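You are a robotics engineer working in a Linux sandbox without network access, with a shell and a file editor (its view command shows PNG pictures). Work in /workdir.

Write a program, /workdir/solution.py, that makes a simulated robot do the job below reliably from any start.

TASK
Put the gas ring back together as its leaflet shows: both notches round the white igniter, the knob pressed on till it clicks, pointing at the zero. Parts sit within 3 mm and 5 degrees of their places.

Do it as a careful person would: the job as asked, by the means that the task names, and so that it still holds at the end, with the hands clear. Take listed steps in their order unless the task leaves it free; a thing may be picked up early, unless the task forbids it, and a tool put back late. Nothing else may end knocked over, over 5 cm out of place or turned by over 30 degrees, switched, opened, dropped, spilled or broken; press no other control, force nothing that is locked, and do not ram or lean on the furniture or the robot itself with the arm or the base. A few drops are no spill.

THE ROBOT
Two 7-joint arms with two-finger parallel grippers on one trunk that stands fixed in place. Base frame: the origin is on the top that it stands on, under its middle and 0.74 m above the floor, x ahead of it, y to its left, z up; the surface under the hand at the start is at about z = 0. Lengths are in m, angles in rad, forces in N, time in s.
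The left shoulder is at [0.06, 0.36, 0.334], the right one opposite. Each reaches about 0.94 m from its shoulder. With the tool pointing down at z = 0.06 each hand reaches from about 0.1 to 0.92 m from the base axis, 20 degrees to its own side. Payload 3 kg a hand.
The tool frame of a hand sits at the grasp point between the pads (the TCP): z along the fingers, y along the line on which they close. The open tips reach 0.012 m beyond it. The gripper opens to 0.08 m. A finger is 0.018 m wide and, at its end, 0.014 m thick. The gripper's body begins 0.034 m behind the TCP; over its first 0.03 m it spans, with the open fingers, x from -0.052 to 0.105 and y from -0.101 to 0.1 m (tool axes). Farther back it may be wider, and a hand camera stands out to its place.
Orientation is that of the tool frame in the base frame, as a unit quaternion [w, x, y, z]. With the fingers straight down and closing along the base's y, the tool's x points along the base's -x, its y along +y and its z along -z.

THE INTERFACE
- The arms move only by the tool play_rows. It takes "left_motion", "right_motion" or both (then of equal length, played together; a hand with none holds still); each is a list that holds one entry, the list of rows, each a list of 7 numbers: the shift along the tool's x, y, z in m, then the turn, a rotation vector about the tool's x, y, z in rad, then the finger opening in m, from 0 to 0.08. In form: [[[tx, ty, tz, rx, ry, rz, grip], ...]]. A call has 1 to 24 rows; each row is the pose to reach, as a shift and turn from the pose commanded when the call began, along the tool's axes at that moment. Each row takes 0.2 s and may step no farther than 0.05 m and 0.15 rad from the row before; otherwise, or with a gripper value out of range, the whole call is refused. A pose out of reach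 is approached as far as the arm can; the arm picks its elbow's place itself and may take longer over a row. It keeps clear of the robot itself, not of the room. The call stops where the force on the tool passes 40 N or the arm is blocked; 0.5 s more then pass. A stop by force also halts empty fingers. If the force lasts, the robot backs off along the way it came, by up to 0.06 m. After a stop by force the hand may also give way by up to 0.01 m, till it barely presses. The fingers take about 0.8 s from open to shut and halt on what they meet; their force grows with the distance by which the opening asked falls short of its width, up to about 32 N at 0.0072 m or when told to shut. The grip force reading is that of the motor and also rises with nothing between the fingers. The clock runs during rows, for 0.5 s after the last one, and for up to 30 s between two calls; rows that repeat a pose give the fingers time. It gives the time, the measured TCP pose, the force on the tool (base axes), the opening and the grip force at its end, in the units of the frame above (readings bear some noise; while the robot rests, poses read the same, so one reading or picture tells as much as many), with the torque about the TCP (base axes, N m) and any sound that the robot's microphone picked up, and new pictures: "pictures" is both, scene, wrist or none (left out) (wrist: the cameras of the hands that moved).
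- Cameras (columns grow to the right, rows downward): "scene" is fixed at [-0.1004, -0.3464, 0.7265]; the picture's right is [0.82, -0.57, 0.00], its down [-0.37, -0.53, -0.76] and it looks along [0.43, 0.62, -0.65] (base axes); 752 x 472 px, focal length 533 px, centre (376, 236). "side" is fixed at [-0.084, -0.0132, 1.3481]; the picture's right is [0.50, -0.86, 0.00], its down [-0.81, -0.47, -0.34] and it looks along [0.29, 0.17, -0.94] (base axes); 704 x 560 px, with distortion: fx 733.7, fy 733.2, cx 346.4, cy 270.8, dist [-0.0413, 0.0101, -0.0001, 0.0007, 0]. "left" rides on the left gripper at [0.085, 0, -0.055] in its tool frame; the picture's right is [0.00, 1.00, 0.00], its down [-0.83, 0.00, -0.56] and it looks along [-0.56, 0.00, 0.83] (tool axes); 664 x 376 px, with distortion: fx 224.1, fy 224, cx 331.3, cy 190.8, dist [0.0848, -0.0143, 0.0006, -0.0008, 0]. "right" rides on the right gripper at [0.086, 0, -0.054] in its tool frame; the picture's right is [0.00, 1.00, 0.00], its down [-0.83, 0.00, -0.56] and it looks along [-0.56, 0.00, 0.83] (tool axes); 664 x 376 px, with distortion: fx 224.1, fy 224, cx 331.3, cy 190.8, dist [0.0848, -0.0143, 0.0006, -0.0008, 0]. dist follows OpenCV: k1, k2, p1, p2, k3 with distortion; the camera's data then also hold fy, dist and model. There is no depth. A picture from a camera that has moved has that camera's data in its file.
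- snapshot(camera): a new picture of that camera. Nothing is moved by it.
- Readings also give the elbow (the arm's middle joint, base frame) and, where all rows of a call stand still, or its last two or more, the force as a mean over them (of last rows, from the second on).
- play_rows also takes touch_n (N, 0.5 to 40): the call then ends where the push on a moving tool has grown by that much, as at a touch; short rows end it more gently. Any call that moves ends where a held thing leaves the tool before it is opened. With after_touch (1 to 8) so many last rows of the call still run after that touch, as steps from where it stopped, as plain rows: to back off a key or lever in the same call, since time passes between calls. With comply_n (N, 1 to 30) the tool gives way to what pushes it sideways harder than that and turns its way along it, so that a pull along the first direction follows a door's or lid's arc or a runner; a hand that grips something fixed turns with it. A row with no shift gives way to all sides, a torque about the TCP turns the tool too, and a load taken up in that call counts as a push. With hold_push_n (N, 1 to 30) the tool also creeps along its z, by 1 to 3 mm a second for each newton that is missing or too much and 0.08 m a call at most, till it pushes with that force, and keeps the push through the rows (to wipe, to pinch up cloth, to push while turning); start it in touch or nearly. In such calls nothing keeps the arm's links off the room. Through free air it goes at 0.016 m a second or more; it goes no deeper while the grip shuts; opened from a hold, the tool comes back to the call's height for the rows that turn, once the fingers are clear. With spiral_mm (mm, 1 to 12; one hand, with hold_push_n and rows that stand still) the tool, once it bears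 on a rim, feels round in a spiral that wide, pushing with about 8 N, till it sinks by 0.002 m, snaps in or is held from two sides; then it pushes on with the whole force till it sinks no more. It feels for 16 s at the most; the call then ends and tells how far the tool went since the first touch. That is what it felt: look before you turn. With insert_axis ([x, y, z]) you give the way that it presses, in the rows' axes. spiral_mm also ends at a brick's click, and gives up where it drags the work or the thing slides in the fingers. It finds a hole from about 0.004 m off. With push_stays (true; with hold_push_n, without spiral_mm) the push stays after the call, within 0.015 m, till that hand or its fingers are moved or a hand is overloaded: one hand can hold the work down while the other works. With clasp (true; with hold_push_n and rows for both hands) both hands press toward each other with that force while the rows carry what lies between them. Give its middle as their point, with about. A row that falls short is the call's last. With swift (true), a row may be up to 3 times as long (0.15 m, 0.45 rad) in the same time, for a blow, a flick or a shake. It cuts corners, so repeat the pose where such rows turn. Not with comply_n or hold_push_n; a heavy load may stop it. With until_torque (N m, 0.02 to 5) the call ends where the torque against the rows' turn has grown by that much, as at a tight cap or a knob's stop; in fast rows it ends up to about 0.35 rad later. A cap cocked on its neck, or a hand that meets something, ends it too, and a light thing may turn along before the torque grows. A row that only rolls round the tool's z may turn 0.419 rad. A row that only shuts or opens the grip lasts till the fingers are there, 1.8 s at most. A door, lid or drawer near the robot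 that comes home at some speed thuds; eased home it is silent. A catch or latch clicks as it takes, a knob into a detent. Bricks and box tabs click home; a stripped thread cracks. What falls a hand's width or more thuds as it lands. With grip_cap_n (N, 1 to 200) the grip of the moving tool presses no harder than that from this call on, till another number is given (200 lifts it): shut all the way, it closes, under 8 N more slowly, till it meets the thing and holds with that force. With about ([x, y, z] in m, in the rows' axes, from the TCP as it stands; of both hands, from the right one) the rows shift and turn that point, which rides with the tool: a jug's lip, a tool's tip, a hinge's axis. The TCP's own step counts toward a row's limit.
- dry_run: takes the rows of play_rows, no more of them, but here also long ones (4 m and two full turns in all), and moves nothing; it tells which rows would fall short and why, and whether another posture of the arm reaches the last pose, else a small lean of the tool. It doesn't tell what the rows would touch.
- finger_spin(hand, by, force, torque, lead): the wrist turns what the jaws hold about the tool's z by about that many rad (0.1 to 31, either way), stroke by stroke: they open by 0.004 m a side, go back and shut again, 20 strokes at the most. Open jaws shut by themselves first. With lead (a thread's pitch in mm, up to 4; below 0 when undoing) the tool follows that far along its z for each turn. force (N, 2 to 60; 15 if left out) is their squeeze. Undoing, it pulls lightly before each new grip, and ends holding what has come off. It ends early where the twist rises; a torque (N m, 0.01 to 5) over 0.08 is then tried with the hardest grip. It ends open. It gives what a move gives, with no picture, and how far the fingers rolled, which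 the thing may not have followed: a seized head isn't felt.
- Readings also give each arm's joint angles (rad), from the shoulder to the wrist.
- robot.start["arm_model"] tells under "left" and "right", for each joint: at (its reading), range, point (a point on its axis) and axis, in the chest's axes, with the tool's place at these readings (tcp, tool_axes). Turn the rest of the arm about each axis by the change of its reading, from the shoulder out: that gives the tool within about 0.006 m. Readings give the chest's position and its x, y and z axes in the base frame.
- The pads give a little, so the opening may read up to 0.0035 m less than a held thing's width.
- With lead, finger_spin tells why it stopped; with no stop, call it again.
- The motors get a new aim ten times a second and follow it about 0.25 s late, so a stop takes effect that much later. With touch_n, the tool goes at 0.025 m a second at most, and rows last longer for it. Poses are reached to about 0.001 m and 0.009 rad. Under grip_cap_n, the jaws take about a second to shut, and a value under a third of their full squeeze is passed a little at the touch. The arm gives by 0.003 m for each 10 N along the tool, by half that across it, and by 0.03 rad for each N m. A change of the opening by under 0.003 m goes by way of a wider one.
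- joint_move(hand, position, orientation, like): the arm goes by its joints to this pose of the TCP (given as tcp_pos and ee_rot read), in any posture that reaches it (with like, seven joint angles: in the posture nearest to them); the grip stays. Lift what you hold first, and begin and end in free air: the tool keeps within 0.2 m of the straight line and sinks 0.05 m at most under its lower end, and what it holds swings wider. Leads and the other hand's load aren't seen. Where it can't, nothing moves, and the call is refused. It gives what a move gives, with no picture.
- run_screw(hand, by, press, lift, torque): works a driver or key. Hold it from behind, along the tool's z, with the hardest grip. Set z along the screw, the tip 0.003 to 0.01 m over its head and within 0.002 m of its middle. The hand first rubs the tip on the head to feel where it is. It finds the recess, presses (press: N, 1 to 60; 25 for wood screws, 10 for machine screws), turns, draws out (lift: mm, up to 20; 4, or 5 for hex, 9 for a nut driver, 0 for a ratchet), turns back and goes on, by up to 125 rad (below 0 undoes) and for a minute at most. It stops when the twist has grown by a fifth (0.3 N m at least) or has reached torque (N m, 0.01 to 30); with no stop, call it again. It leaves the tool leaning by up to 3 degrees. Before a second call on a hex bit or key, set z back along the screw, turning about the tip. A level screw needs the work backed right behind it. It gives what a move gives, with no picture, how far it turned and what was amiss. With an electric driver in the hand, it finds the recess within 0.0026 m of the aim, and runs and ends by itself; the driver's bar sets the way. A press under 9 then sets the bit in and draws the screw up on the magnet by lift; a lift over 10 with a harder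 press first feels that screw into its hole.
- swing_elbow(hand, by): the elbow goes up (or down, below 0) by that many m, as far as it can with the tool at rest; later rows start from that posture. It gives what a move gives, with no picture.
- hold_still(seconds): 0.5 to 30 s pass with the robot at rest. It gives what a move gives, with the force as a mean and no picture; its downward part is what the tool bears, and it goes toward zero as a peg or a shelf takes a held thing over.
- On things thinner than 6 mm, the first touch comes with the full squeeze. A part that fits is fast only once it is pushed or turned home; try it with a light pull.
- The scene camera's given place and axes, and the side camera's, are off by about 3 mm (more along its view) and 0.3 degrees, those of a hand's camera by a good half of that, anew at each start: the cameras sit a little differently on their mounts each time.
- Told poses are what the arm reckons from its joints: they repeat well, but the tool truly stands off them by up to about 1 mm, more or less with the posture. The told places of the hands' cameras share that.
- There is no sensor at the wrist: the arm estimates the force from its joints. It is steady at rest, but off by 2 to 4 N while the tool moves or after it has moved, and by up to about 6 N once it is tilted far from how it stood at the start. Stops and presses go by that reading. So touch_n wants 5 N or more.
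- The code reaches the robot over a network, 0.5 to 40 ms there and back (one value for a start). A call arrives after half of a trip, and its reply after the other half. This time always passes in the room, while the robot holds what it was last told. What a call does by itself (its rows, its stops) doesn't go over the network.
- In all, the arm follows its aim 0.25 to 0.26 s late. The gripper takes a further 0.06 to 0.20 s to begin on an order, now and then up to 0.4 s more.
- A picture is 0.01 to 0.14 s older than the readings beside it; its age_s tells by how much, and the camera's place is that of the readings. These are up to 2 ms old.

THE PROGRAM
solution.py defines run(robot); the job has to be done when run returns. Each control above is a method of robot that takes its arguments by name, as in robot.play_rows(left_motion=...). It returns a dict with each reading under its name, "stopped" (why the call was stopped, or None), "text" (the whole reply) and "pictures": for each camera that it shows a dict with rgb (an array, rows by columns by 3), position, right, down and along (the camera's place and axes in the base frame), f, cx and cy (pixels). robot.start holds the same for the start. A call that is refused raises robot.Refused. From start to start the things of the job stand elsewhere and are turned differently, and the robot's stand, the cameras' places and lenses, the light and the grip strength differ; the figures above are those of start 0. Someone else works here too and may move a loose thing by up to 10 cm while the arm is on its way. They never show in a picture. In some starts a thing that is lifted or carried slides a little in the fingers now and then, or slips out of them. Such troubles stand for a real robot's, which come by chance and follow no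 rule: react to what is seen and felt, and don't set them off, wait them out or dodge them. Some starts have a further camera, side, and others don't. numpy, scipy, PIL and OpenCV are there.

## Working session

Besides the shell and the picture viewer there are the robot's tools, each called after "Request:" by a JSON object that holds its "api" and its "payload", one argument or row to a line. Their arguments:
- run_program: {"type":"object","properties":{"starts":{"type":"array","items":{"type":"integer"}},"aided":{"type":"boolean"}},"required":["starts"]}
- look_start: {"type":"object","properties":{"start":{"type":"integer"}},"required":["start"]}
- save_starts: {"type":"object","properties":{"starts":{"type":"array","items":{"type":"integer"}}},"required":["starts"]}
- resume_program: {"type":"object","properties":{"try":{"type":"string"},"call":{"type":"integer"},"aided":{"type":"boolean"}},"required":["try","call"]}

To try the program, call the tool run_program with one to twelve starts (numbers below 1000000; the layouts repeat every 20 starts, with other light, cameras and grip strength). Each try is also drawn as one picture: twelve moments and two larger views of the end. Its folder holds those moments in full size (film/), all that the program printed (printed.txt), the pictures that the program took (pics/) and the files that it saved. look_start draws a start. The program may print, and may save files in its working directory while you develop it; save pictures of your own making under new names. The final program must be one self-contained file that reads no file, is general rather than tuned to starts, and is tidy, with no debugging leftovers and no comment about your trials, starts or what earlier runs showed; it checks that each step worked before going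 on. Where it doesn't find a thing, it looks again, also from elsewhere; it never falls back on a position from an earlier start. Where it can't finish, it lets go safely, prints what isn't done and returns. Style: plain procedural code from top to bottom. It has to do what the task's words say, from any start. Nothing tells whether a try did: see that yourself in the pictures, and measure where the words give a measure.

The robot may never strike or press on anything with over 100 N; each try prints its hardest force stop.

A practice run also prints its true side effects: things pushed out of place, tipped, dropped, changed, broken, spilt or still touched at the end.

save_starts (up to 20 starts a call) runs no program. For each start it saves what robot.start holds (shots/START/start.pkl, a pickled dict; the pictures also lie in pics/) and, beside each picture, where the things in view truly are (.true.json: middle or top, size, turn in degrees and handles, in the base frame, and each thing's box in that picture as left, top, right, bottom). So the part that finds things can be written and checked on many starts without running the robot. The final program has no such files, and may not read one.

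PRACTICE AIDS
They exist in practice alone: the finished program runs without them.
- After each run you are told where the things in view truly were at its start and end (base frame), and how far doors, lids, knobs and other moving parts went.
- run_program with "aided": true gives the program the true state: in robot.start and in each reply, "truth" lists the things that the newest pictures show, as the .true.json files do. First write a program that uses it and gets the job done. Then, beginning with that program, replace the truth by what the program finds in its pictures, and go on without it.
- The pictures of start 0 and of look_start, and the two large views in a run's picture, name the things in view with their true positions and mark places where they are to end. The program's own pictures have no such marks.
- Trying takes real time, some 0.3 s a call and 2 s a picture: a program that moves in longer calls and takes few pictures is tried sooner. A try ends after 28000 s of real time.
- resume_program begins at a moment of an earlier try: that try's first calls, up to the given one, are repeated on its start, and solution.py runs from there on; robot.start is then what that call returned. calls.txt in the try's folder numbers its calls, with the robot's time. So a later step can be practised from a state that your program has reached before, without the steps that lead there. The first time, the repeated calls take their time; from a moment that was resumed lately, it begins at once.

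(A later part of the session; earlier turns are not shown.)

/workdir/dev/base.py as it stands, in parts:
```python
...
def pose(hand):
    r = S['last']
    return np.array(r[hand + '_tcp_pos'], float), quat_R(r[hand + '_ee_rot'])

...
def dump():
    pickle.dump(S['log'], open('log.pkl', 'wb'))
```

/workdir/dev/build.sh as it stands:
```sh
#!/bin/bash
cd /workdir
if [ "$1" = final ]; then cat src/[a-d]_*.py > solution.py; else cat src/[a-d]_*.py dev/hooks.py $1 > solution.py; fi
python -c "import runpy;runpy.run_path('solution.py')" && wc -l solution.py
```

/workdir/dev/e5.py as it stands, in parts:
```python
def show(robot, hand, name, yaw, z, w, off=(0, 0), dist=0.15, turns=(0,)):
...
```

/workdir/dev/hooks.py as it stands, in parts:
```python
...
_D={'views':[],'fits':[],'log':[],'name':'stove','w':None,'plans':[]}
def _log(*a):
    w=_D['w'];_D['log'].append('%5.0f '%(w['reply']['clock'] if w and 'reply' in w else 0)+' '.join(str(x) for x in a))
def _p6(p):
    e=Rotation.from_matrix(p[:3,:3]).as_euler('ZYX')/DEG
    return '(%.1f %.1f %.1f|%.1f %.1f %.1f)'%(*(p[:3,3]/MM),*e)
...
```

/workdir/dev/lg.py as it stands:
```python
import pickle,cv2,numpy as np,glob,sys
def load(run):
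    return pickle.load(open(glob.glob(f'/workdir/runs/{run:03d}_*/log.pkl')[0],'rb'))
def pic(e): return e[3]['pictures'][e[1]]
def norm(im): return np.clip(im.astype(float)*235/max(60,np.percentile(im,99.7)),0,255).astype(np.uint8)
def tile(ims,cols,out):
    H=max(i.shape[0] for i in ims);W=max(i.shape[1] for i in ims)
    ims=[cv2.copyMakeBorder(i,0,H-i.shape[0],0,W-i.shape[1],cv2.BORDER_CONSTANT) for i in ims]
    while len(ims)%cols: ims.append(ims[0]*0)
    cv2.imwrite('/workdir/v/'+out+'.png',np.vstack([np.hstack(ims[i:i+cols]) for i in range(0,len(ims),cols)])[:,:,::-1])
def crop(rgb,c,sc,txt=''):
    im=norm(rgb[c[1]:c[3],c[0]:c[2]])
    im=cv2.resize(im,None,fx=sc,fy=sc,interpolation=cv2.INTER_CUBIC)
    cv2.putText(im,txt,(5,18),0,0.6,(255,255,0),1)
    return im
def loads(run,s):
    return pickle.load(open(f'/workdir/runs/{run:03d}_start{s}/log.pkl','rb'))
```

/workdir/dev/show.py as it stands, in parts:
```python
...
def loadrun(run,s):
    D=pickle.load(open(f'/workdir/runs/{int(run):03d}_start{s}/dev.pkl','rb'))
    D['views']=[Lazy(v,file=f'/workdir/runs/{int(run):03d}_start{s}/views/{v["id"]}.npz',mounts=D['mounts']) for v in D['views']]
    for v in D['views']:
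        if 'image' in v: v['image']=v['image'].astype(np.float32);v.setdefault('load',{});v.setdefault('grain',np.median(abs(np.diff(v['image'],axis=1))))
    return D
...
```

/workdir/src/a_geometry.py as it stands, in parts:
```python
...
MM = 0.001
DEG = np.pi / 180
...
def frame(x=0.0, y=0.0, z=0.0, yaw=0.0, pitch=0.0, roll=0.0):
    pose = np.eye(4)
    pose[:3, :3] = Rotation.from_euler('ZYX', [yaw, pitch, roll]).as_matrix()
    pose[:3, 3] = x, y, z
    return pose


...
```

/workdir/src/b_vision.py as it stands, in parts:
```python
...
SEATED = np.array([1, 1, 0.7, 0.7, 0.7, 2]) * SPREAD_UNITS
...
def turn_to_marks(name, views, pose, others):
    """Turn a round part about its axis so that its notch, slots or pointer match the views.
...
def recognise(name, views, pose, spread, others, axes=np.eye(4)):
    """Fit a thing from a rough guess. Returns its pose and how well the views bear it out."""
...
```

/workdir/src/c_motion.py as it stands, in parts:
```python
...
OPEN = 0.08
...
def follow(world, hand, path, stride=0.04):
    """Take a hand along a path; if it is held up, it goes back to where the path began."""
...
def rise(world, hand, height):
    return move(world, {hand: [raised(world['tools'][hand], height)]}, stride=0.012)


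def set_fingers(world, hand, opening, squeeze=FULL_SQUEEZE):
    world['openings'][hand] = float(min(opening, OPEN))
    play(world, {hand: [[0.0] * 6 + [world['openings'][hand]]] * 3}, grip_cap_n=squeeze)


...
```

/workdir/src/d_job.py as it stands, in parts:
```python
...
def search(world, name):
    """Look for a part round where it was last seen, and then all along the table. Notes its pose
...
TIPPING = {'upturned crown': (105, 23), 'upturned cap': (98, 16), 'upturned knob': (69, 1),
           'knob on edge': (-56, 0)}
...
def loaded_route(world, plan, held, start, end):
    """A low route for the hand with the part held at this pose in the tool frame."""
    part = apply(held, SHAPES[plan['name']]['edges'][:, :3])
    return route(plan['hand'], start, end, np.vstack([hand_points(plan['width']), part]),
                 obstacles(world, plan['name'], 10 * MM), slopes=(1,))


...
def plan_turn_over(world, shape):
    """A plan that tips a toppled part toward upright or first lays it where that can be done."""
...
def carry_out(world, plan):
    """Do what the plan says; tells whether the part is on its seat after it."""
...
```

```bash
cd /workdir && cat > dev/p_all.py <<'E'

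# ---- probes, chosen by where the pan lies
_MODES={(268,-156):'drop',(226,-191):'drop',(186,32):'topple',(130,-204):'topple',(235,-272):'skew',(217,169):'skew'}
def _mode(w):
    if 'mode' not in _D:
        p=w['first poses']['pan'][:2,3]/MM;_D['mode']=_MODES[min(_MODES,key=lambda k:norm(p-k))]
    return _D['mode']
_carry=carry;_dropped=set()
def carry(world,plan,pose):
    if plan['name'] in _dropped or plan['aim']!='seat' or _mode(world)=='topple': return _carry(world,plan,pose)
    _dropped.add(plan['name'])
    if _mode(world)=='skew':
        if plan['name'] in('pan','crown','knob'): plan['turn']=plan['turn']@frame(yaw=(7 if plan['name']=='knob' else 4.5)*DEG)
        return _carry(world,plan,pose)
    rng=_D.setdefault('rng',np.random.default_rng(int(abs(world['robot'].start['pictures']['left']['f'])*1000)+SEED))
    if rng.random()>CHANCE: return _carry(world,plan,pose)
    hand,held=plan['hand'],plan['held']
    path=loaded_route(world,plan,held,world['tools'][hand],pose@inv(held))
    f=rng.uniform(0.35,1.0);part=path[:int(f*len(path))+1]
    follow(world,hand,part,0.03)
    _log('PROBEDROP',_p6(inv(world['poses']['stove'])@world['tools'][hand]@held).split('|')[0]+')')
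    set_fingers(world,hand,OPEN);world['holding'],world['last seen']=False,world['tools'][hand][:3,3]
    rise(world,hand,0.04)
    return False
SEED,CHANCE=0,0.75
TIPPING.update({'crown':(111,33),'knob':(69,1)})
_fp2=fit_part
def fit_part(world,name):
    if name in TIPPING and _mode(world)=='topple':
        _D['name']=name;world['mishaps']=[];keep=TIPPING['knob on edge'];TIPPING['knob on edge']=(56,0)
        for i in range(5):
            shape=name if name in world['poses'] else search(world,name)
            if shape is None or 'upturned' in shape: break
            world['last seen']=world['poses'][shape][:3,3]
            plan=plan_turn_over(world,shape)
            if not plan: break
            carry_out(world,plan)
            world['poses'].pop(shape,None)
        TIPPING['knob on edge']=keep
        _log('PROBE-END',shape)
        if shape and 'upturned' in shape:
            plan=plan_turn_over(world,shape)
            if plan: carry_out(world,plan)
        if shape!=name: world['poses'].pop(shape,None)
    return _fp2(world,name)
E
dev/build.sh dev/p_all.py
```

```text
1872 solution.py
```

Request:
{"api": "run_program", "payload": {
  "starts": [43,44,20,26,49,31],
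  "aided": true
}}

```text
start 43: the program ran to its end; ended at 1055 s after 530 calls; force stops 0; side effects: none; picture: runs/025_start43/film.png
truly, at the start (base frame, m): drip pan middle [0.268, -0.156, 0.007], turned -174.0 degrees; burner crown middle [0.438, 0.27, 0.011], turned 110.0 degrees; burner cap middle [0.412, 0.36, 0.007], turned 114.0 degrees; pan support middle [0.229, 0.28, 0.025], turned -99.0 degrees; coffee pot star middle [0.436, -0.115, 0.006], turned 130.0 degrees; knob collar middle [0.322, -0.277, 0.004], turned -65.0 degrees; gas knob middle [0.487, -0.312, 0.011], turned 9.0 degrees; gas ring leaflet middle [0.63, 0.06, 0.133], turned -90.0 degrees; tall peg middle [0.414, -0.387, 0.062], turned 90.0 degrees; short peg middle [0.414, -0.343, 0.041], turned 90.0 degrees; tall peg middle [0.37, -0.343, 0.062], turned 90.0 degrees; gas ring middle [0.346, 0.06, 0.042], turned -90.0 degrees; short peg middle [0.37, -0.387, 0.041], turned 90.0 degrees; short peg middle [0.326, -0.343, 0.041], turned 90.0 degrees; short peg middle [0.326, -0.387, 0.041], turned 90.0 degrees; tall peg middle [0.282, -0.343, 0.062], turned 90.0 degrees
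truly, at the end (base frame, m): drip pan middle [0.362, 0.06, 0.065], turned -90.0 degrees; burner crown middle [0.362, 0.06, 0.075], turned -90.0 degrees; burner cap middle [0.362, 0.059, 0.086], turned 70.0 degrees; pan support middle [0.361, 0.06, 0.083], turned 180.0 degrees; coffee pot star middle [0.362, 0.059, 0.106], turned 180.0 degrees; knob collar middle [0.243, 0.06, 0.062], turned -120.0 degrees; gas knob middle [0.243, 0.06, 0.078], turned -89.0 degrees; tall peg middle [0.414, -0.387, 0.062], turned 90.0 degrees; tall peg middle [0.37, -0.343, 0.062], turned 90.0 degrees; short peg middle [0.37, -0.387, 0.041], turned 90.0 degrees; short peg middle [0.414, -0.343, 0.041], turned 90.0 degrees; short peg middle [0.326, -0.387, 0.041], turned 90.0 degrees; tall peg middle [0.282, -0.387, 0.062], turned 90.0 degrees; toy pail middle [0.436, 0.45, 0.017], turned 120.0 degrees; short peg middle [0.326, -0.343, 0.041], turned 90.0 degrees; tall peg middle [0.282, -0.343, 0.062], turned 90.0 degrees
The gas ring is back together.

start 44: the program ran to its end; ended at 3485 s after 1114 calls; force stops 0; side effects: none; picture: runs/025_start44/film.png
truly, at the start (base frame, m): drip pan middle [0.226, -0.191, 0.007], turned 22.0 degrees; burner crown middle [0.455, 0.305, 0.011], turned -117.0 degrees; burner cap middle [0.479, 0.21, 0.007], turned 9.0 degrees; pan support middle [0.251, 0.244, 0.025], turned 45.0 degrees; coffee pot star middle [0.397, -0.175, 0.006], turned 133.0 degrees; knob collar middle [0.487, -0.356, 0.004], turned 19.0 degrees; gas knob middle [0.557, -0.365, 0.011], turned 110.0 degrees; gas ring leaflet middle [0.626, -0.035, 0.133], turned -91.0 degrees; tall peg middle [0.37, -0.393, 0.062], turned 90.0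 degrees; short peg middle [0.414, -0.393, 0.041], turned 90.0 degrees; tall peg middle [0.414, -0.437, 0.062], turned 90.0 degrees; short peg middle [0.37, -0.437, 0.041], turned 90.0 degrees; short peg middle [0.326, -0.393, 0.041], turned 90.0 degrees; tall peg middle [0.282, -0.393, 0.062], turned 90.0 degrees; short peg middle [0.326, -0.437, 0.041], turned 90.0 degrees; tall peg middle [0.282, -0.437, 0.062], turned 90.0 degrees
truly, at the end (base frame, m): drip pan middle [0.363, 0.01, 0.065], turned -89.0 degrees; burner crown middle [0.362, 0.01, 0.075], turned -90.0 degrees; burner cap middle [0.361, 0.01, 0.086], turned -22.0 degrees; pan support middle [0.362, 0.009, 0.083], turned 0.0 degrees; coffee pot star middle [0.363, 0.009, 0.106], turned 180.0 degrees; knob collar middle [0.244, 0.01, 0.062], turned 84.0 degrees; gas knob middle [0.617, -0.496, 0.021], turned 67.0 degrees; tall peg middle [0.414, -0.437, 0.062], turned 90.0 degrees; tall peg middle [0.37, -0.393, 0.062], turned 90.0 degrees; short peg middle [0.414, -0.393, 0.041], turned 90.0 degrees; short peg middle [0.37, -0.437, 0.041], turned 90.0 degrees; short peg middle [0.326, -0.437, 0.041], turned 90.0 degrees; tall peg middle [0.282, -0.437, 0.062], turned 90.0 degrees; short peg middle [0.326, -0.393, 0.041], turned 90.0 degrees; tall peg middle [0.282, -0.393, 0.062], turned 90.0 degrees; toy pail middle [0.436, 0.4, 0.017], turned 120.0 degrees
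Not fitted: knob

start 20: the program ran to its end; ended at 3846 s after 1346 calls; force stops 0; side effects: none; picture: runs/025_start20/film.png
truly, at the start (base frame, m): drip pan middle [0.186, 0.032, 0.007], turned 128.0 degrees; burner crown middle [0.391, 0.421, 0.011], turned -75.0 degrees; burner cap middle [0.5, 0.557, 0.007], turned -35.0 degrees; pan support middle [0.224, 0.489, 0.025], turned 10.0 degrees; coffee pot star middle [0.356, 0.08, 0.006], turned 167.0 degrees; knob collar middle [0.354, -0.038, 0.004], turned -137.0 degrees; gas knob middle [0.458, 0.081, 0.011], turned -100.0 degrees; gas ring leaflet middle [0.616, 0.221, 0.133], turned -87.0 degrees; toy pail middle [0.436, 0.65, 0.017], turned 120.0 degrees; grey stone ring middle [0.346, 0.665, 0.006], turned 90.0 degrees; short peg middle [0.414, -0.143, 0.041], turned 90.0 degrees; roof knob middle [0.426, 0.71, 0.009], turned 90.0 degrees; tall peg middle [0.414, -0.187, 0.062], turned 90.0 degrees; red stone ring middle [0.251, 0.665, 0.006], turned 123.0 degrees; tall peg middle [0.37, -0.143, 0.062], turned 90.0 degrees; gas ring middle [0.346, 0.26, 0.042], turned -90.0 degrees
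truly, at the end (base frame, m): drip pan middle [0.363, 0.261, 0.065], turned -89.0 degrees; burner crown middle [0.362, 0.26, 0.075], turned -90.0 degrees; burner cap middle [0.362, 0.26, 0.086], turned 40.0 degrees; pan support middle [0.361, 0.26, 0.083], turned 0.0 degrees; coffee pot star middle [0.361, 0.26, 0.106], turned -180.0 degrees; knob collar middle [0.243, 0.261, 0.062], turned 133.0 degrees; gas knob middle [0.5, 0.557, 0.018], turned -135.0 degrees; saucer rack leaflet middle [0.63, -0.4, 0.133], turned -90.0 degrees; peg rail middle [0.401, -0.4, 0.009], turned 90.0 degrees; peg rail middle [0.463, -0.4, 0.009], turned 90.0 degrees; gas ring middle [0.346, 0.26, 0.042], turned -90.0 degrees; drip slab middle [0.281, -0.4, 0.013], turned -90.0 degrees; tall peg middle [0.414, -0.187, 0.062], turned 90.0 degrees; gas ring leaflet middle [0.616, 0.221, 0.133], turned -87.0 degrees; short peg middle [0.37, -0.187, 0.041], turned 90.0 degrees; toy pail middle [0.436, 0.65, 0.017], turned 120.0 degrees
Not fitted: knob

start 26: the program ran to its end; ended at 1367 s after 684 calls; force stops 0; side effects: none; picture: runs/025_start26/film.png
truly, at the start (base frame, m): drip pan middle [0.13, -0.204, 0.007], turned -129.0 degrees; burner crown middle [0.411, 0.203, 0.011], turned -28.0 degrees; burner cap middle [0.43, 0.3, 0.007], turned -119.0 degrees; pan support middle [0.248, 0.245, 0.025], turned 22.0 degrees; coffee pot star middle [0.368, -0.165, 0.006], turned 145.0 degrees; knob collar middle [0.426, -0.371, 0.004], turned -50.0 degrees; gas knob middle [0.413, -0.28, 0.011], turned -165.0 degrees; gas ring leaflet middle [0.58, 0.01, 0.133], turned -90.0 degrees; short peg middle [0.364, -0.393, 0.041], turned 90.0 degrees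; tall peg middle [0.32, -0.393, 0.062], turned 90.0 degrees; tall peg middle [0.364, -0.437, 0.062], turned 90.0 degrees; short peg middle [0.32, -0.437, 0.041], turned 90.0 degrees; short peg middle [0.276, -0.393, 0.041], turned 90.0 degrees; tall peg middle [0.232, -0.393, 0.062], turned 90.0 degrees; short peg middle [0.276, -0.437, 0.041], turned 90.0 degrees; tall peg middle [0.232, -0.437, 0.062], turned 90.0 degrees
truly, at the end (base frame, m): drip pan middle [0.312, 0.01, 0.065], turned -88.0 degrees; burner crown middle [0.312, 0.01, 0.075], turned -90.0 degrees; burner cap middle [0.311, 0.009, 0.086], turned -179.0 degrees; pan support middle [0.312, 0.009, 0.083], turned 90.0 degrees; coffee pot star middle [0.312, 0.009, 0.106], turned -180.0 degrees; knob collar middle [0.193, 0.01, 0.062], turned -20.0 degrees; gas knob middle [0.193, 0.009, 0.078], turned -89.0 degrees; tall peg middle [0.364, -0.437, 0.062], turned 90.0 degrees; tall peg middle [0.32, -0.393, 0.062], turned 90.0 degrees; short peg middle [0.364, -0.393, 0.041], turned 90.0 degrees; short peg middle [0.32, -0.437, 0.041], turned 90.0 degrees; toy pail middle [0.386, 0.4, 0.017], turned 120.0 degrees; roof knob middle [0.376, 0.46, 0.009], turned 90.0 degrees; short peg middle [0.276, -0.437, 0.041], turned 90.0 degrees; short peg middle [0.276, -0.393, 0.041], turned 90.0 degrees; roof knob middle [0.376, 0.515, 0.009], turned 90.0 degrees
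The gas ring is back together.

start 49: the program ran to its end; ended at 891 s after 488 calls; force stops 0; side effects: none; picture: runs/025_start49/film.png
truly, at the start (base frame, m): drip pan middle [0.235, -0.272, 0.007], turned 67.0 degrees; burner crown middle [0.413, 0.123, 0.011], turned -27.0 degrees; burner cap middle [0.443, 0.265, 0.007], turned -147.0 degrees; pan support middle [0.14, 0.169, 0.025], turned 176.0 degrees; coffee pot star middle [0.404, -0.227, 0.006], turned 117.0 degrees; knob collar middle [0.549, -0.378, 0.004], turned -170.0 degrees; gas knob middle [0.392, -0.361, 0.011], turned -85.0 degrees; gas ring leaflet middle [0.638, -0.061, 0.133], turned -90.0 degrees; tall peg middle [0.37, -0.443, 0.062], turned 90.0 degrees; short peg middle [0.414, -0.443, 0.041], turned 90.0 degrees; tall peg middle [0.414, -0.487, 0.062], turned 90.0 degrees; short peg middle [0.326, -0.443, 0.041], turned 90.0 degrees; tall peg middle [0.282, -0.443, 0.062], turned 90.0 degrees; short peg middle [0.37, -0.487, 0.041], turned 90.0 degrees; short peg middle [0.326, -0.487, 0.041], turned 90.0 degrees; tall peg middle [0.282, -0.487, 0.062], turned 90.0 degrees
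truly, at the end (base frame, m): drip pan middle [0.362, -0.041, 0.065], turned -85.0 degrees; burner crown middle [0.363, -0.04, 0.075], turned -90.0 degrees; burner cap middle [0.362, -0.04, 0.086], turned -162.0 degrees; pan support middle [0.362, -0.04, 0.083], turned -180.0 degrees; coffee pot star middle [0.363, -0.039, 0.106], turned -180.0 degrees; knob collar middle [0.243, -0.04, 0.062], turned -76.0 degrees; gas knob middle [0.243, -0.04, 0.078], turned -90.0 degrees; tall peg middle [0.414, -0.487, 0.062], turned 90.0 degrees; tall peg middle [0.37, -0.443, 0.062], turned 90.0 degrees; short peg middle [0.414, -0.443, 0.041], turned 90.0 degrees; short peg middle [0.37, -0.487, 0.041], turned 90.0 degrees; short peg middle [0.326, -0.443, 0.041], turned 90.0 degrees; tall peg middle [0.282, -0.443, 0.062], turned 90.0 degrees; short peg middle [0.326, -0.487, 0.041], turned 90.0 degrees; tall peg middle [0.282, -0.487, 0.062], turned 90.0 degrees; roof knob middle [0.426, 0.41, 0.009], turned 90.0 degrees
The gas ring is back together.

start 31: the program ran to its end; ended at 1313 s after 657 calls; force stops 0; side effects: none; picture: runs/025_start31/film.png
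truly, at the start (base frame, m): drip pan middle [0.217, 0.169, 0.007], turned -165.0 degrees; burner crown middle [0.467, 0.619, 0.011], turned -80.0 degrees; burner cap middle [0.368, 0.644, 0.007], turned -142.0 degrees; pan support middle [0.168, 0.683, 0.025], turned 79.0 degrees; coffee pot star middle [0.384, 0.223, 0.006], turned 117.0 degrees; knob collar middle [0.501, 0.212, 0.004], turned 97.0 degrees; gas knob middle [0.517, 0.097, 0.011], turned 106.0 degrees; gas ring leaflet middle [0.63, 0.46, 0.133], turned -90.0 degrees; gas ring middle [0.346, 0.46, 0.042], turned -90.0 degrees; tall peg middle [0.414, 0.013, 0.062], turned 90.0 degrees; saucer rack leaflet middle [0.63, -0.2, 0.133], turned -90.0 degrees; short peg middle [0.414, 0.057, 0.041], turned 90.0 degrees; tall peg middle [0.37, 0.057, 0.062], turned 90.0 degrees; short peg middle [0.37, 0.013, 0.041], turned 90.0 degrees; short peg middle [0.326, 0.013, 0.041], turned 90.0 degrees; short peg middle [0.326, 0.057, 0.041], turned 90.0 degrees
truly, at the end (base frame, m): drip pan middle [0.362, 0.459, 0.065], turned -86.0 degrees; burner crown middle [0.362, 0.46, 0.075], turned -89.0 degrees; burner cap middle [0.361, 0.46, 0.086], turned -141.0 degrees; pan support middle [0.361, 0.46, 0.083], turned 90.0 degrees; coffee pot star middle [0.362, 0.459, 0.106], turned -180.0 degrees; knob collar middle [0.242, 0.459, 0.062], turned -152.0 degrees; gas knob middle [0.242, 0.459, 0.078], turned -88.0 degrees; gas ring leaflet middle [0.63, 0.46, 0.133], turned -90.0 degrees; gas ring middle [0.345, 0.46, 0.042], turned -90.0 degrees; saucer rack leaflet middle [0.63, -0.2, 0.133], turned -90.0 degrees; peg rail middle [0.463, -0.2, 0.009], turned 90.0 degrees; peg rail middle [0.401,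 -0.2, 0.009], turned 90.0 degrees; drip slab middle [0.281, -0.2, 0.013], turned -90.0 degrees
The gas ring is back together.
```

```bash
cd /workdir; python dev/sum2.py 25; for s in 49 31; do sed -n '/PLAN pan/,/DONE pan/p' runs/025_start$s/log.txt | grep -E "LOWER|LETGO|is_seated|sightings|SEARCH" | cut -c1-170; done
```

```text
===== 025_start20
crown  |L90table Sq0.76 t180 z0.0 upturned |L138table S |L196 
knob  |L367table S |L412table Sq0.83 t90 z-0.003 edge |L469table Sq0.32 t90 z-0.003 None Sq0.46 t90 z-0.003 |None Sq0.28 t90 z-0.003 None FAILED
 3846 END cpu 1990 rss 294
===== 025_start26
crown  |R87table S |L127table Sq0.79 t180 z0.0 upturned |L170table S |L214 
support  |R284 LOST S |R343 
knob  |L442table Sq0.70 t85 z-0.001 edge |R499table Sq0.78 t180 z0.0 upturned |L546table Sq0.62 t85 z-0.001 edge |R601table S |R646 
 1367 END cpu 294 rss 289
===== 025_start31
crown  |L83 BAD BAD Sq0.64 t0 z0.064 |L144 
knob  |L355table S |L390 BAD BAD Sq0.81 t0 z0.067 |L565 <576 left the tool> NOPICK Sq0.80 t0 z0.068 |L625 
 1313 END cpu 614 rss 276
===== 025_start43
pan  |L52 DROP(113 -35 81) Sq0.77 t31 z-0.012 |L96 
crown  |R132 DROP(-17 7 91) Sq0.78 t36 z0.051 |L176 
cap  |L208 DROP(-12 7 106) Sq0.85 t0 z0.086 |L246 
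support  |R281 DROP(-44 -16 102) Sq0.82 t7 z0.047 |L331 
collar  |L400 DROP(107 -82 92) S |R438 
knob  |R470 DROP(169 16 84) S |R497 
 1055 END cpu 259 rss 289
===== 025_start44
pan  |L51 <65 left the tool> DROP(202 -138 39) S |L88 
crown  |L124 DROP(-16 10 94) Sq0.74 t35 z0.047 |L167 
cap  |L198 DROP(0 -0 126) Sq0.87 t0 z0.079 
support  |R238 <253 left the tool> NOPICK S |R270 NOPICK S |R286 DROP(-43 1 101) Sq0.79 t4 z0.053 |L326 
collar  |R391 <404 left the tool> DROP(365 125 40) S |R419 
knob  |R451 <464 left the tool> DROP(375 194 39) Sq0.53 t85 z-0.006 upturned |None Sq0.51 t85 z-0.006 upturned |None Sq0.46 t85 z-0.006 upturned |None Sq0.54 t85 z-0.006 upturned |None Sq0.49 t85 z-0.006 edge |None Sq0.55 t85 z-0.006 upturned |None Sq0.47 t85 z-0.006 edge |None Sq0.55 t85 z-0.006 upturned |None Sq0.51 t85 z-0.006 upturned |None Sq0.52 t85 z-0.006 upturned |None Sq0.48 t85 z-0.006 edge |None FAILED
 3485 END cpu 2067 rss 293
===== 025_start49
crown  |R89 BAD BAD Sq0.76 t0 z0.064 |R152 
collar  |R287 NH 
knob  |R332 <344 left the tool> Sq0.82 t180 z0.0 upturned |R367table Sq0.72 t85 z-0.009 edge |R414table S |L451 
 890 END cpu 252 rss 288
  147 LOWER pan True T([0.362, -0.041] y-85.0 t0 z0.058)
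  151   f36 is_seated pan v32/2 q0.69 [0.87 -0.21 -0.26|-0.07 -0.02 0.08]  
  151 LETGO pan True (0.9 -0.2 -0.3|0.1 -0.0 -0.1)
  142 LOWER pan True T([0.362, 0.46] y-86.0 t0 z0.058)
  147   f36 is_seated pan v30/2 q0.70 [0.28 0.17 0.00|-0.33 -0.41 -0.33]  
  147 LETGO pan True (0.3 0.2 0.0|-0.3 -0.4 -0.3)
```

```bash
cd /workdir && sed -n '/PLAN knob_on_edge left call 469/,$p' runs/025_start20/log.txt | grep -E "PLAN|sightings|SEARCH|LAID" | head -6 | cut -c1-210; grep -E -A1 "CALL 464" runs/025_start44/log.txt | cut -c1-200; grep "PLAN knob right call 451" runs/025_start44/log.txt;  grep -E "CALL 344|PLAN knob right call 332" runs/025_start49/log.txt | cut -c1-200; grep -m1 "sightings upturned_knob" runs/025_start49/log.txt | cut -c1-200; grep -m2 "sightings upturned_knob" runs/025_start44/log.txt | cut -c1-200; cat dev/ov.py; python dev/show.py 25 49 600 36 36b; cp v/a.png v/b.png; python dev/show.py 25 31 600 36b; python -c "
import cv2,numpy as np
cv2.imwrite('v/a.png',np.hstack([cv2.imread('v/b.png'),cv2.imread('v/a.png')]))"
```

```text
  898 PLAN knob_on_edge left call 469 pitch 21 r0.302 tw35 yaw24 -> r0.514 tw-16 yaw-45 cost 8.3 (500.1 557.6 -0.0|-45.0 0.0 0.0) w36 J-0.1,-0.5,-0.1,2.6,-0.1,1.1,-0.7 table
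  927 LAID True
  941   f672 sightings upturned_knob v162 q0.41 (500.3 557.1 0.0|-0.0 0.0 0.0) T([0.5, 0.557] y-135.0 t90 z-0.003) uptu:0.37 knob:0.37 knob:0.32 knob:0.32
  982   f673 sightings knob_on_edge v165 q0.40 (498.4 555.8 0.0|86.3 0.0 0.0) T([0.5, 0.557] y-135.0 t90 z-0.003) uptu:0.40 uptu:0.38 uptu:0.37
 1010   f674 sightings upturned_knob v168 q0.30 (244.3 655.7 0.0|-0.0 0.0 0.0) T([0.5, 0.557] y-135.0 t90 z-0.003) 
 1035   f675 sightings knob_on_edge v171 q0.29 (438.6 656.9 0.0|172.1 0.0 0.0) T([0.5, 0.557] y-135.0 t90 z-0.003) 
  860 CALL 464 play_rows right [0.2, 1.7, -1.0] 0.0179 stopped in row 8 (right hand): the held thing left the tool; the commanded pose is now the measured one
  864 PROBEDROP (375.1 194.8 39.7)
  840 PLAN knob right call 451 pitch -7 r0.474 tw-70 yaw-25 -> r0.405 tw30 yaw135 cost 10.4 (244.1 9.3 66.4|-90.1 -0.0 0.1) w36 J0.7,-0.1,0.4,2.7,0.1,0.5,0.8 seat
  553 PLAN knob right call 332 pitch 28 r0.417 tw-18 yaw35 -> r0.457 tw-69 yaw30 cost 7.7 (242.0 -39.1 66.4|-90.1 0.0 0.1) w36 J0.0,-0.5,-0.2,2.6,-0.1,1.1,-0.7 seat
  568 CALL 344 play_rows right [-0.3, 1.0, 0.4] 0.0221 stopped in row 13 (right hand): the held thing left the tool; the commanded pose is now the measured one
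  589   f611 sightings upturned_knob v128 q0.82 (437.4 -315.4 0.0|-0.0 0.0 0.0) T([0.438, -0.316] y-142.0 t180 z0.0) uptu:0.33 knob:0.32
  969   f1092 sightings upturned_knob v162 q0.32 (400.6 -545.7 0.0|0.0 0.0 0.0) T([0.617, -0.496] y67.0 t85 z-0.006) 
 1136   f1411 sightings upturned_knob v173 q0.27 (235.9 -449.7 21.4|0.2 -4.3 -4.1) T([0.617, -0.496] y67.0 t85 z-0.006) 
from lg import tile
from lg import norm as inorm
def overlay(view,items,size=380,txt='',others={},box=None):
    pts=[]
    for n,p in items:
        o={k:v for k,v in others.items() if k!=n}
        P,pl,st=match_edges(view,SHAPES[n],p,o,1.0)
        pts.append(np.c_[project(view,p,P),st])
    uv=pts[0][:,:2] if len(pts[0]) else np.array([[0,0],[664,376]])
    lo=uv.min(0)-10;hi=uv.max(0)+10;c=(lo+hi)/2;sc=size/(hi-lo).max();sz=(size,size)
    A=np.array([[sc,0,size/2-sc*c[0]],[0,sc,size/2-sc*c[1]]])
    if box: sc=size/664;A=np.array([[sc,0,0],[0,sc,0.]]);sz=(size,int(376*sc))
    im=inorm(cv2.warpAffine(view['image'],A,sz,flags=cv2.INTER_CUBIC)).copy()
    for u in np.vstack(pts):
        x,y=np.round(A@np.r_[u[:2],1]).astype(int).tolist()
        cv2.circle(im,(x,y),0 if box and size<900 else 1,(0,255,0) if u[2]>.5 else (255,0,255),-1)
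    cv2.putText(im,txt,(5,18),0,0.55,(255,255,0),1)
    return imTraceback (most recent call last):
  File "<string>", line 3, in <module>
    cv2.imwrite('v/a.png',np.hstack([cv2.imread('v/b.png'),cv2.imread('v/a.png')]))
                          ~~~~~~~~~^^^^^^^^^^^^^^^^^^^^^^^^^^^^^^^^^^^^^^^^^^^^^^^
    return _nx.concatenate(arrs, 1, dtype=dtype, casting=casting)
           ~~~~~~~~~~~~~~~^^^^^^^^^^^^^^^^^^^^^^^^^^^^^^^^^^^^^^^
ValueError: all the input array dimensions except for the concatenation axis must match exactly, but along dimension 0, the array at index 0 has size 600 and the array at index 1 has size 339
```

View /workdir/v/a.png

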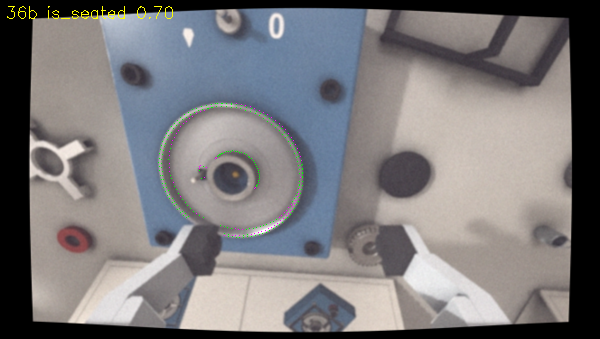

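```bash
cd /workdir && cat > dev/k3.py <<'E'
import sys;args=sys.argv[1:]
exec(open('/workdir/dev/show.py').read().split("if __name__")[0])
out=[]
for d in sorted(glob.glob('/workdir/runs/0*_start*/dev.pkl')):
    r,s=d.split('/')[-2].split('_start')
    if int(r)<16: continue
    try: D=loadrun(r,s)
    except Exception: continue
    for who,n,ids,p0,p,q,o in D['fits']:
        if who=='is_seated' and n=='pan':
            V=[D['views'][i] for i in [ids[0]-1]+ids];t=[v['truth'][0]['yaw'] for v in V if v.get('truth')]
            if not t: continue
            for v in V: v['image'];v['load']={}
            out.append((r,s,[dict(v) for v in V],p0,p,o,t[-1]))
pickle.dump(out,open('/tmp/pan.pkl','wb'))
E
python dev/k3.py; cat > /tmp/t.py <<'E'
exec(open('/workdir/dev/show.py').read().split("if __name")[0])
yaw=lambda p:np.arctan2(p[1,0],p[0,0])/DEG
for r,s,V,p0,p,o,t in pickle.load(open('/tmp/pan.pkl','rb')):
    a,l=turn_to_marks('pan',V[1:],p,o);b,q=recognise('pan',V[1:],p0,SEATED,o)
    print(r,s,'true %d'%(t+90),'fit %.1f'%(yaw(p)-t),'marks %.1f/%.1f'%(yaw(a)-t,l),'rec %.1f q%.2f'%(yaw(b)-t,q),[round(yaw(turn_to_marks('pan',[v],p,o)[0])-t) for v in V])
E
python /tmp/t.py
```

```text
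016 10 true 0 fit -0.0 marks 51.0/0.0 rec 51.0 q0.84 [56, 54, 13]
016 12 true 0 fit 0.2 marks -33.8/0.7 rec -33.8 q0.78 [96, -39, 0]
016 15 true 0 fit -0.4 marks 0.6/2.4 rec 0.3 q0.83 [0, 1, 0]
016 4 true 0 fit -0.3 marks -0.3/6.1 rec -0.3 q0.73 [-1, 0, 0]
016 6 true 0 fit -0.0 marks 70.0/0.2 rec 69.9 q0.82 [57, 69, 36]
016 7 true 1 fit -1.3 marks -1.3/3.7 rec -1.3 q0.79 [0, -1, -1]
016 9 true -1 fit 1.1 marks 1.1/1.5 rec 1.0 q0.72 [1, 1, 0]
017 15 true 0 fit -0.5 marks -0.5/3.2 rec -0.5 q0.83 [0, 0, -1]
018 12 true 0 fit 0.1 marks -31.9/0.2 rec -31.8 q0.77 [95, 99, -12]
019 1 true 0 fit 0.1 marks 0.1/0.2 rec 0.2 q0.74 [102, 98, 0]
019 16 true 0 fit -0.3 marks -1.3/3.9 rec -0.6 q0.78 [21, 0, -1]
019 17 true 0 fit 0.1 marks -23.9/0.6 rec -23.8 q0.76 [106, 105, 0]
019 18 true 1 fit -0.9 marks 54.1/0.1 rec 54.1 q0.83 [-77, 59, -2]
019 19 true 0 fit -0.1 marks 0.9/0.3 rec 0.8 q0.81 [46, 46, 1]
019 8 true 1 fit -1.3 marks -1.3/3.3 rec -1.4 q0.83 [-2, -1, -1]
019 9 true 0 fit 0.8 marks 0.8/2.4 rec 0.9 q0.71 [2, 1, 1]
020 2 true 2 fit -1.4 marks -1.4/5.6 rec -1.4 q0.75 [-2, -1, 0]
021 20 true 1 fit -0.7 marks -77.7/0.2 rec -77.7 q0.79 [49, -86, 0]
021 25 true 0 fit -0.1 marks 264.9/0.6 rec -88.2 q0.76 [-85, -88, 12]
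021 27 true 0 fit -0.6 marks -1.6/3.7 rec -0.6 q0.80 [-3, -1, -2]
021 31 true 0 fit 0.2 marks 0.2/1.9 rec 0.3 q0.67 [108, 1, -1]
021 34 true 0 fit -0.3 marks -0.3/6.3 rec -0.4 q0.68 [0, 0, 0]
021 38 true 0 fit 0.3 marks -23.7/0.8 rec -23.6 q0.81 [98, 97, -11]
021 8 true 1 fit -1.3 marks -0.3/2.9 rec -0.6 q0.81 [-1, 0, 2]
023 20 true 0 fit -0.1 marks -78.1/0.3 rec -78.1 q0.82 [48, -78, 0]
023 23 true -3 fit 3.1 marks -22.9/0.4 rec -22.8 q0.71 [106, -39, 0]
023 24 true 0 fit 0.1 marks -22.9/0.7 rec -22.9 q0.79 [101, 105, -2]
023 26 true 0 fit -0.9 marks -1.9/3.0 rec -1.5 q0.82 [-3, -1, -2]
024 41 true 0 fit -1.0 marks -2.0/3.8 rec -1.6 q0.76 [-2, -1, -2]
024 43 true 0 fit -1.5 marks -1.5/4.2 rec -1.6 q0.68 [-3, -1, -1]
024 44 true 0 fit 0.6 marks 0.6/4.3 rec 1.0 q0.76 [-21, 1, 2]
024 46 true 0 fit -0.5 marks 269.5/0.5 rec 269.5 q0.82 [141, 269, -1]
024 49 true 0 fit -0.2 marks -0.2/4.6 rec -0.3 q0.75 [22, 0, 0]
024 50 true 0 fit -0.6 marks -1.6/4.0 rec -1.0 q0.73 [-2, -2, -2]
025 20 true 1 fit -0.7 marks -75.7/0.2 rec -75.6 q0.80 [-87, -84, 9]
025 26 true 1 fit -0.8 marks 0.2/3.2 rec -0.3 q0.82 [-3, 0, 0]
025 31 true 4 fit -4.4 marks 0.6/1.9 rec 0.5 q0.72 [108, 1, 1]
025 43 true 0 fit 0.9 marks 0.9/1.6 rec 1.0 q0.78 [1, 1, 1]
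025 44 true 1 fit -0.8 marks -23.8/0.0 rec -23.7 q0.75 [97, 107, 2]
025 49 true 5 fit -4.8 marks 0.2/5.2 rec -0.1 q0.71 [0, 0, -1]
```

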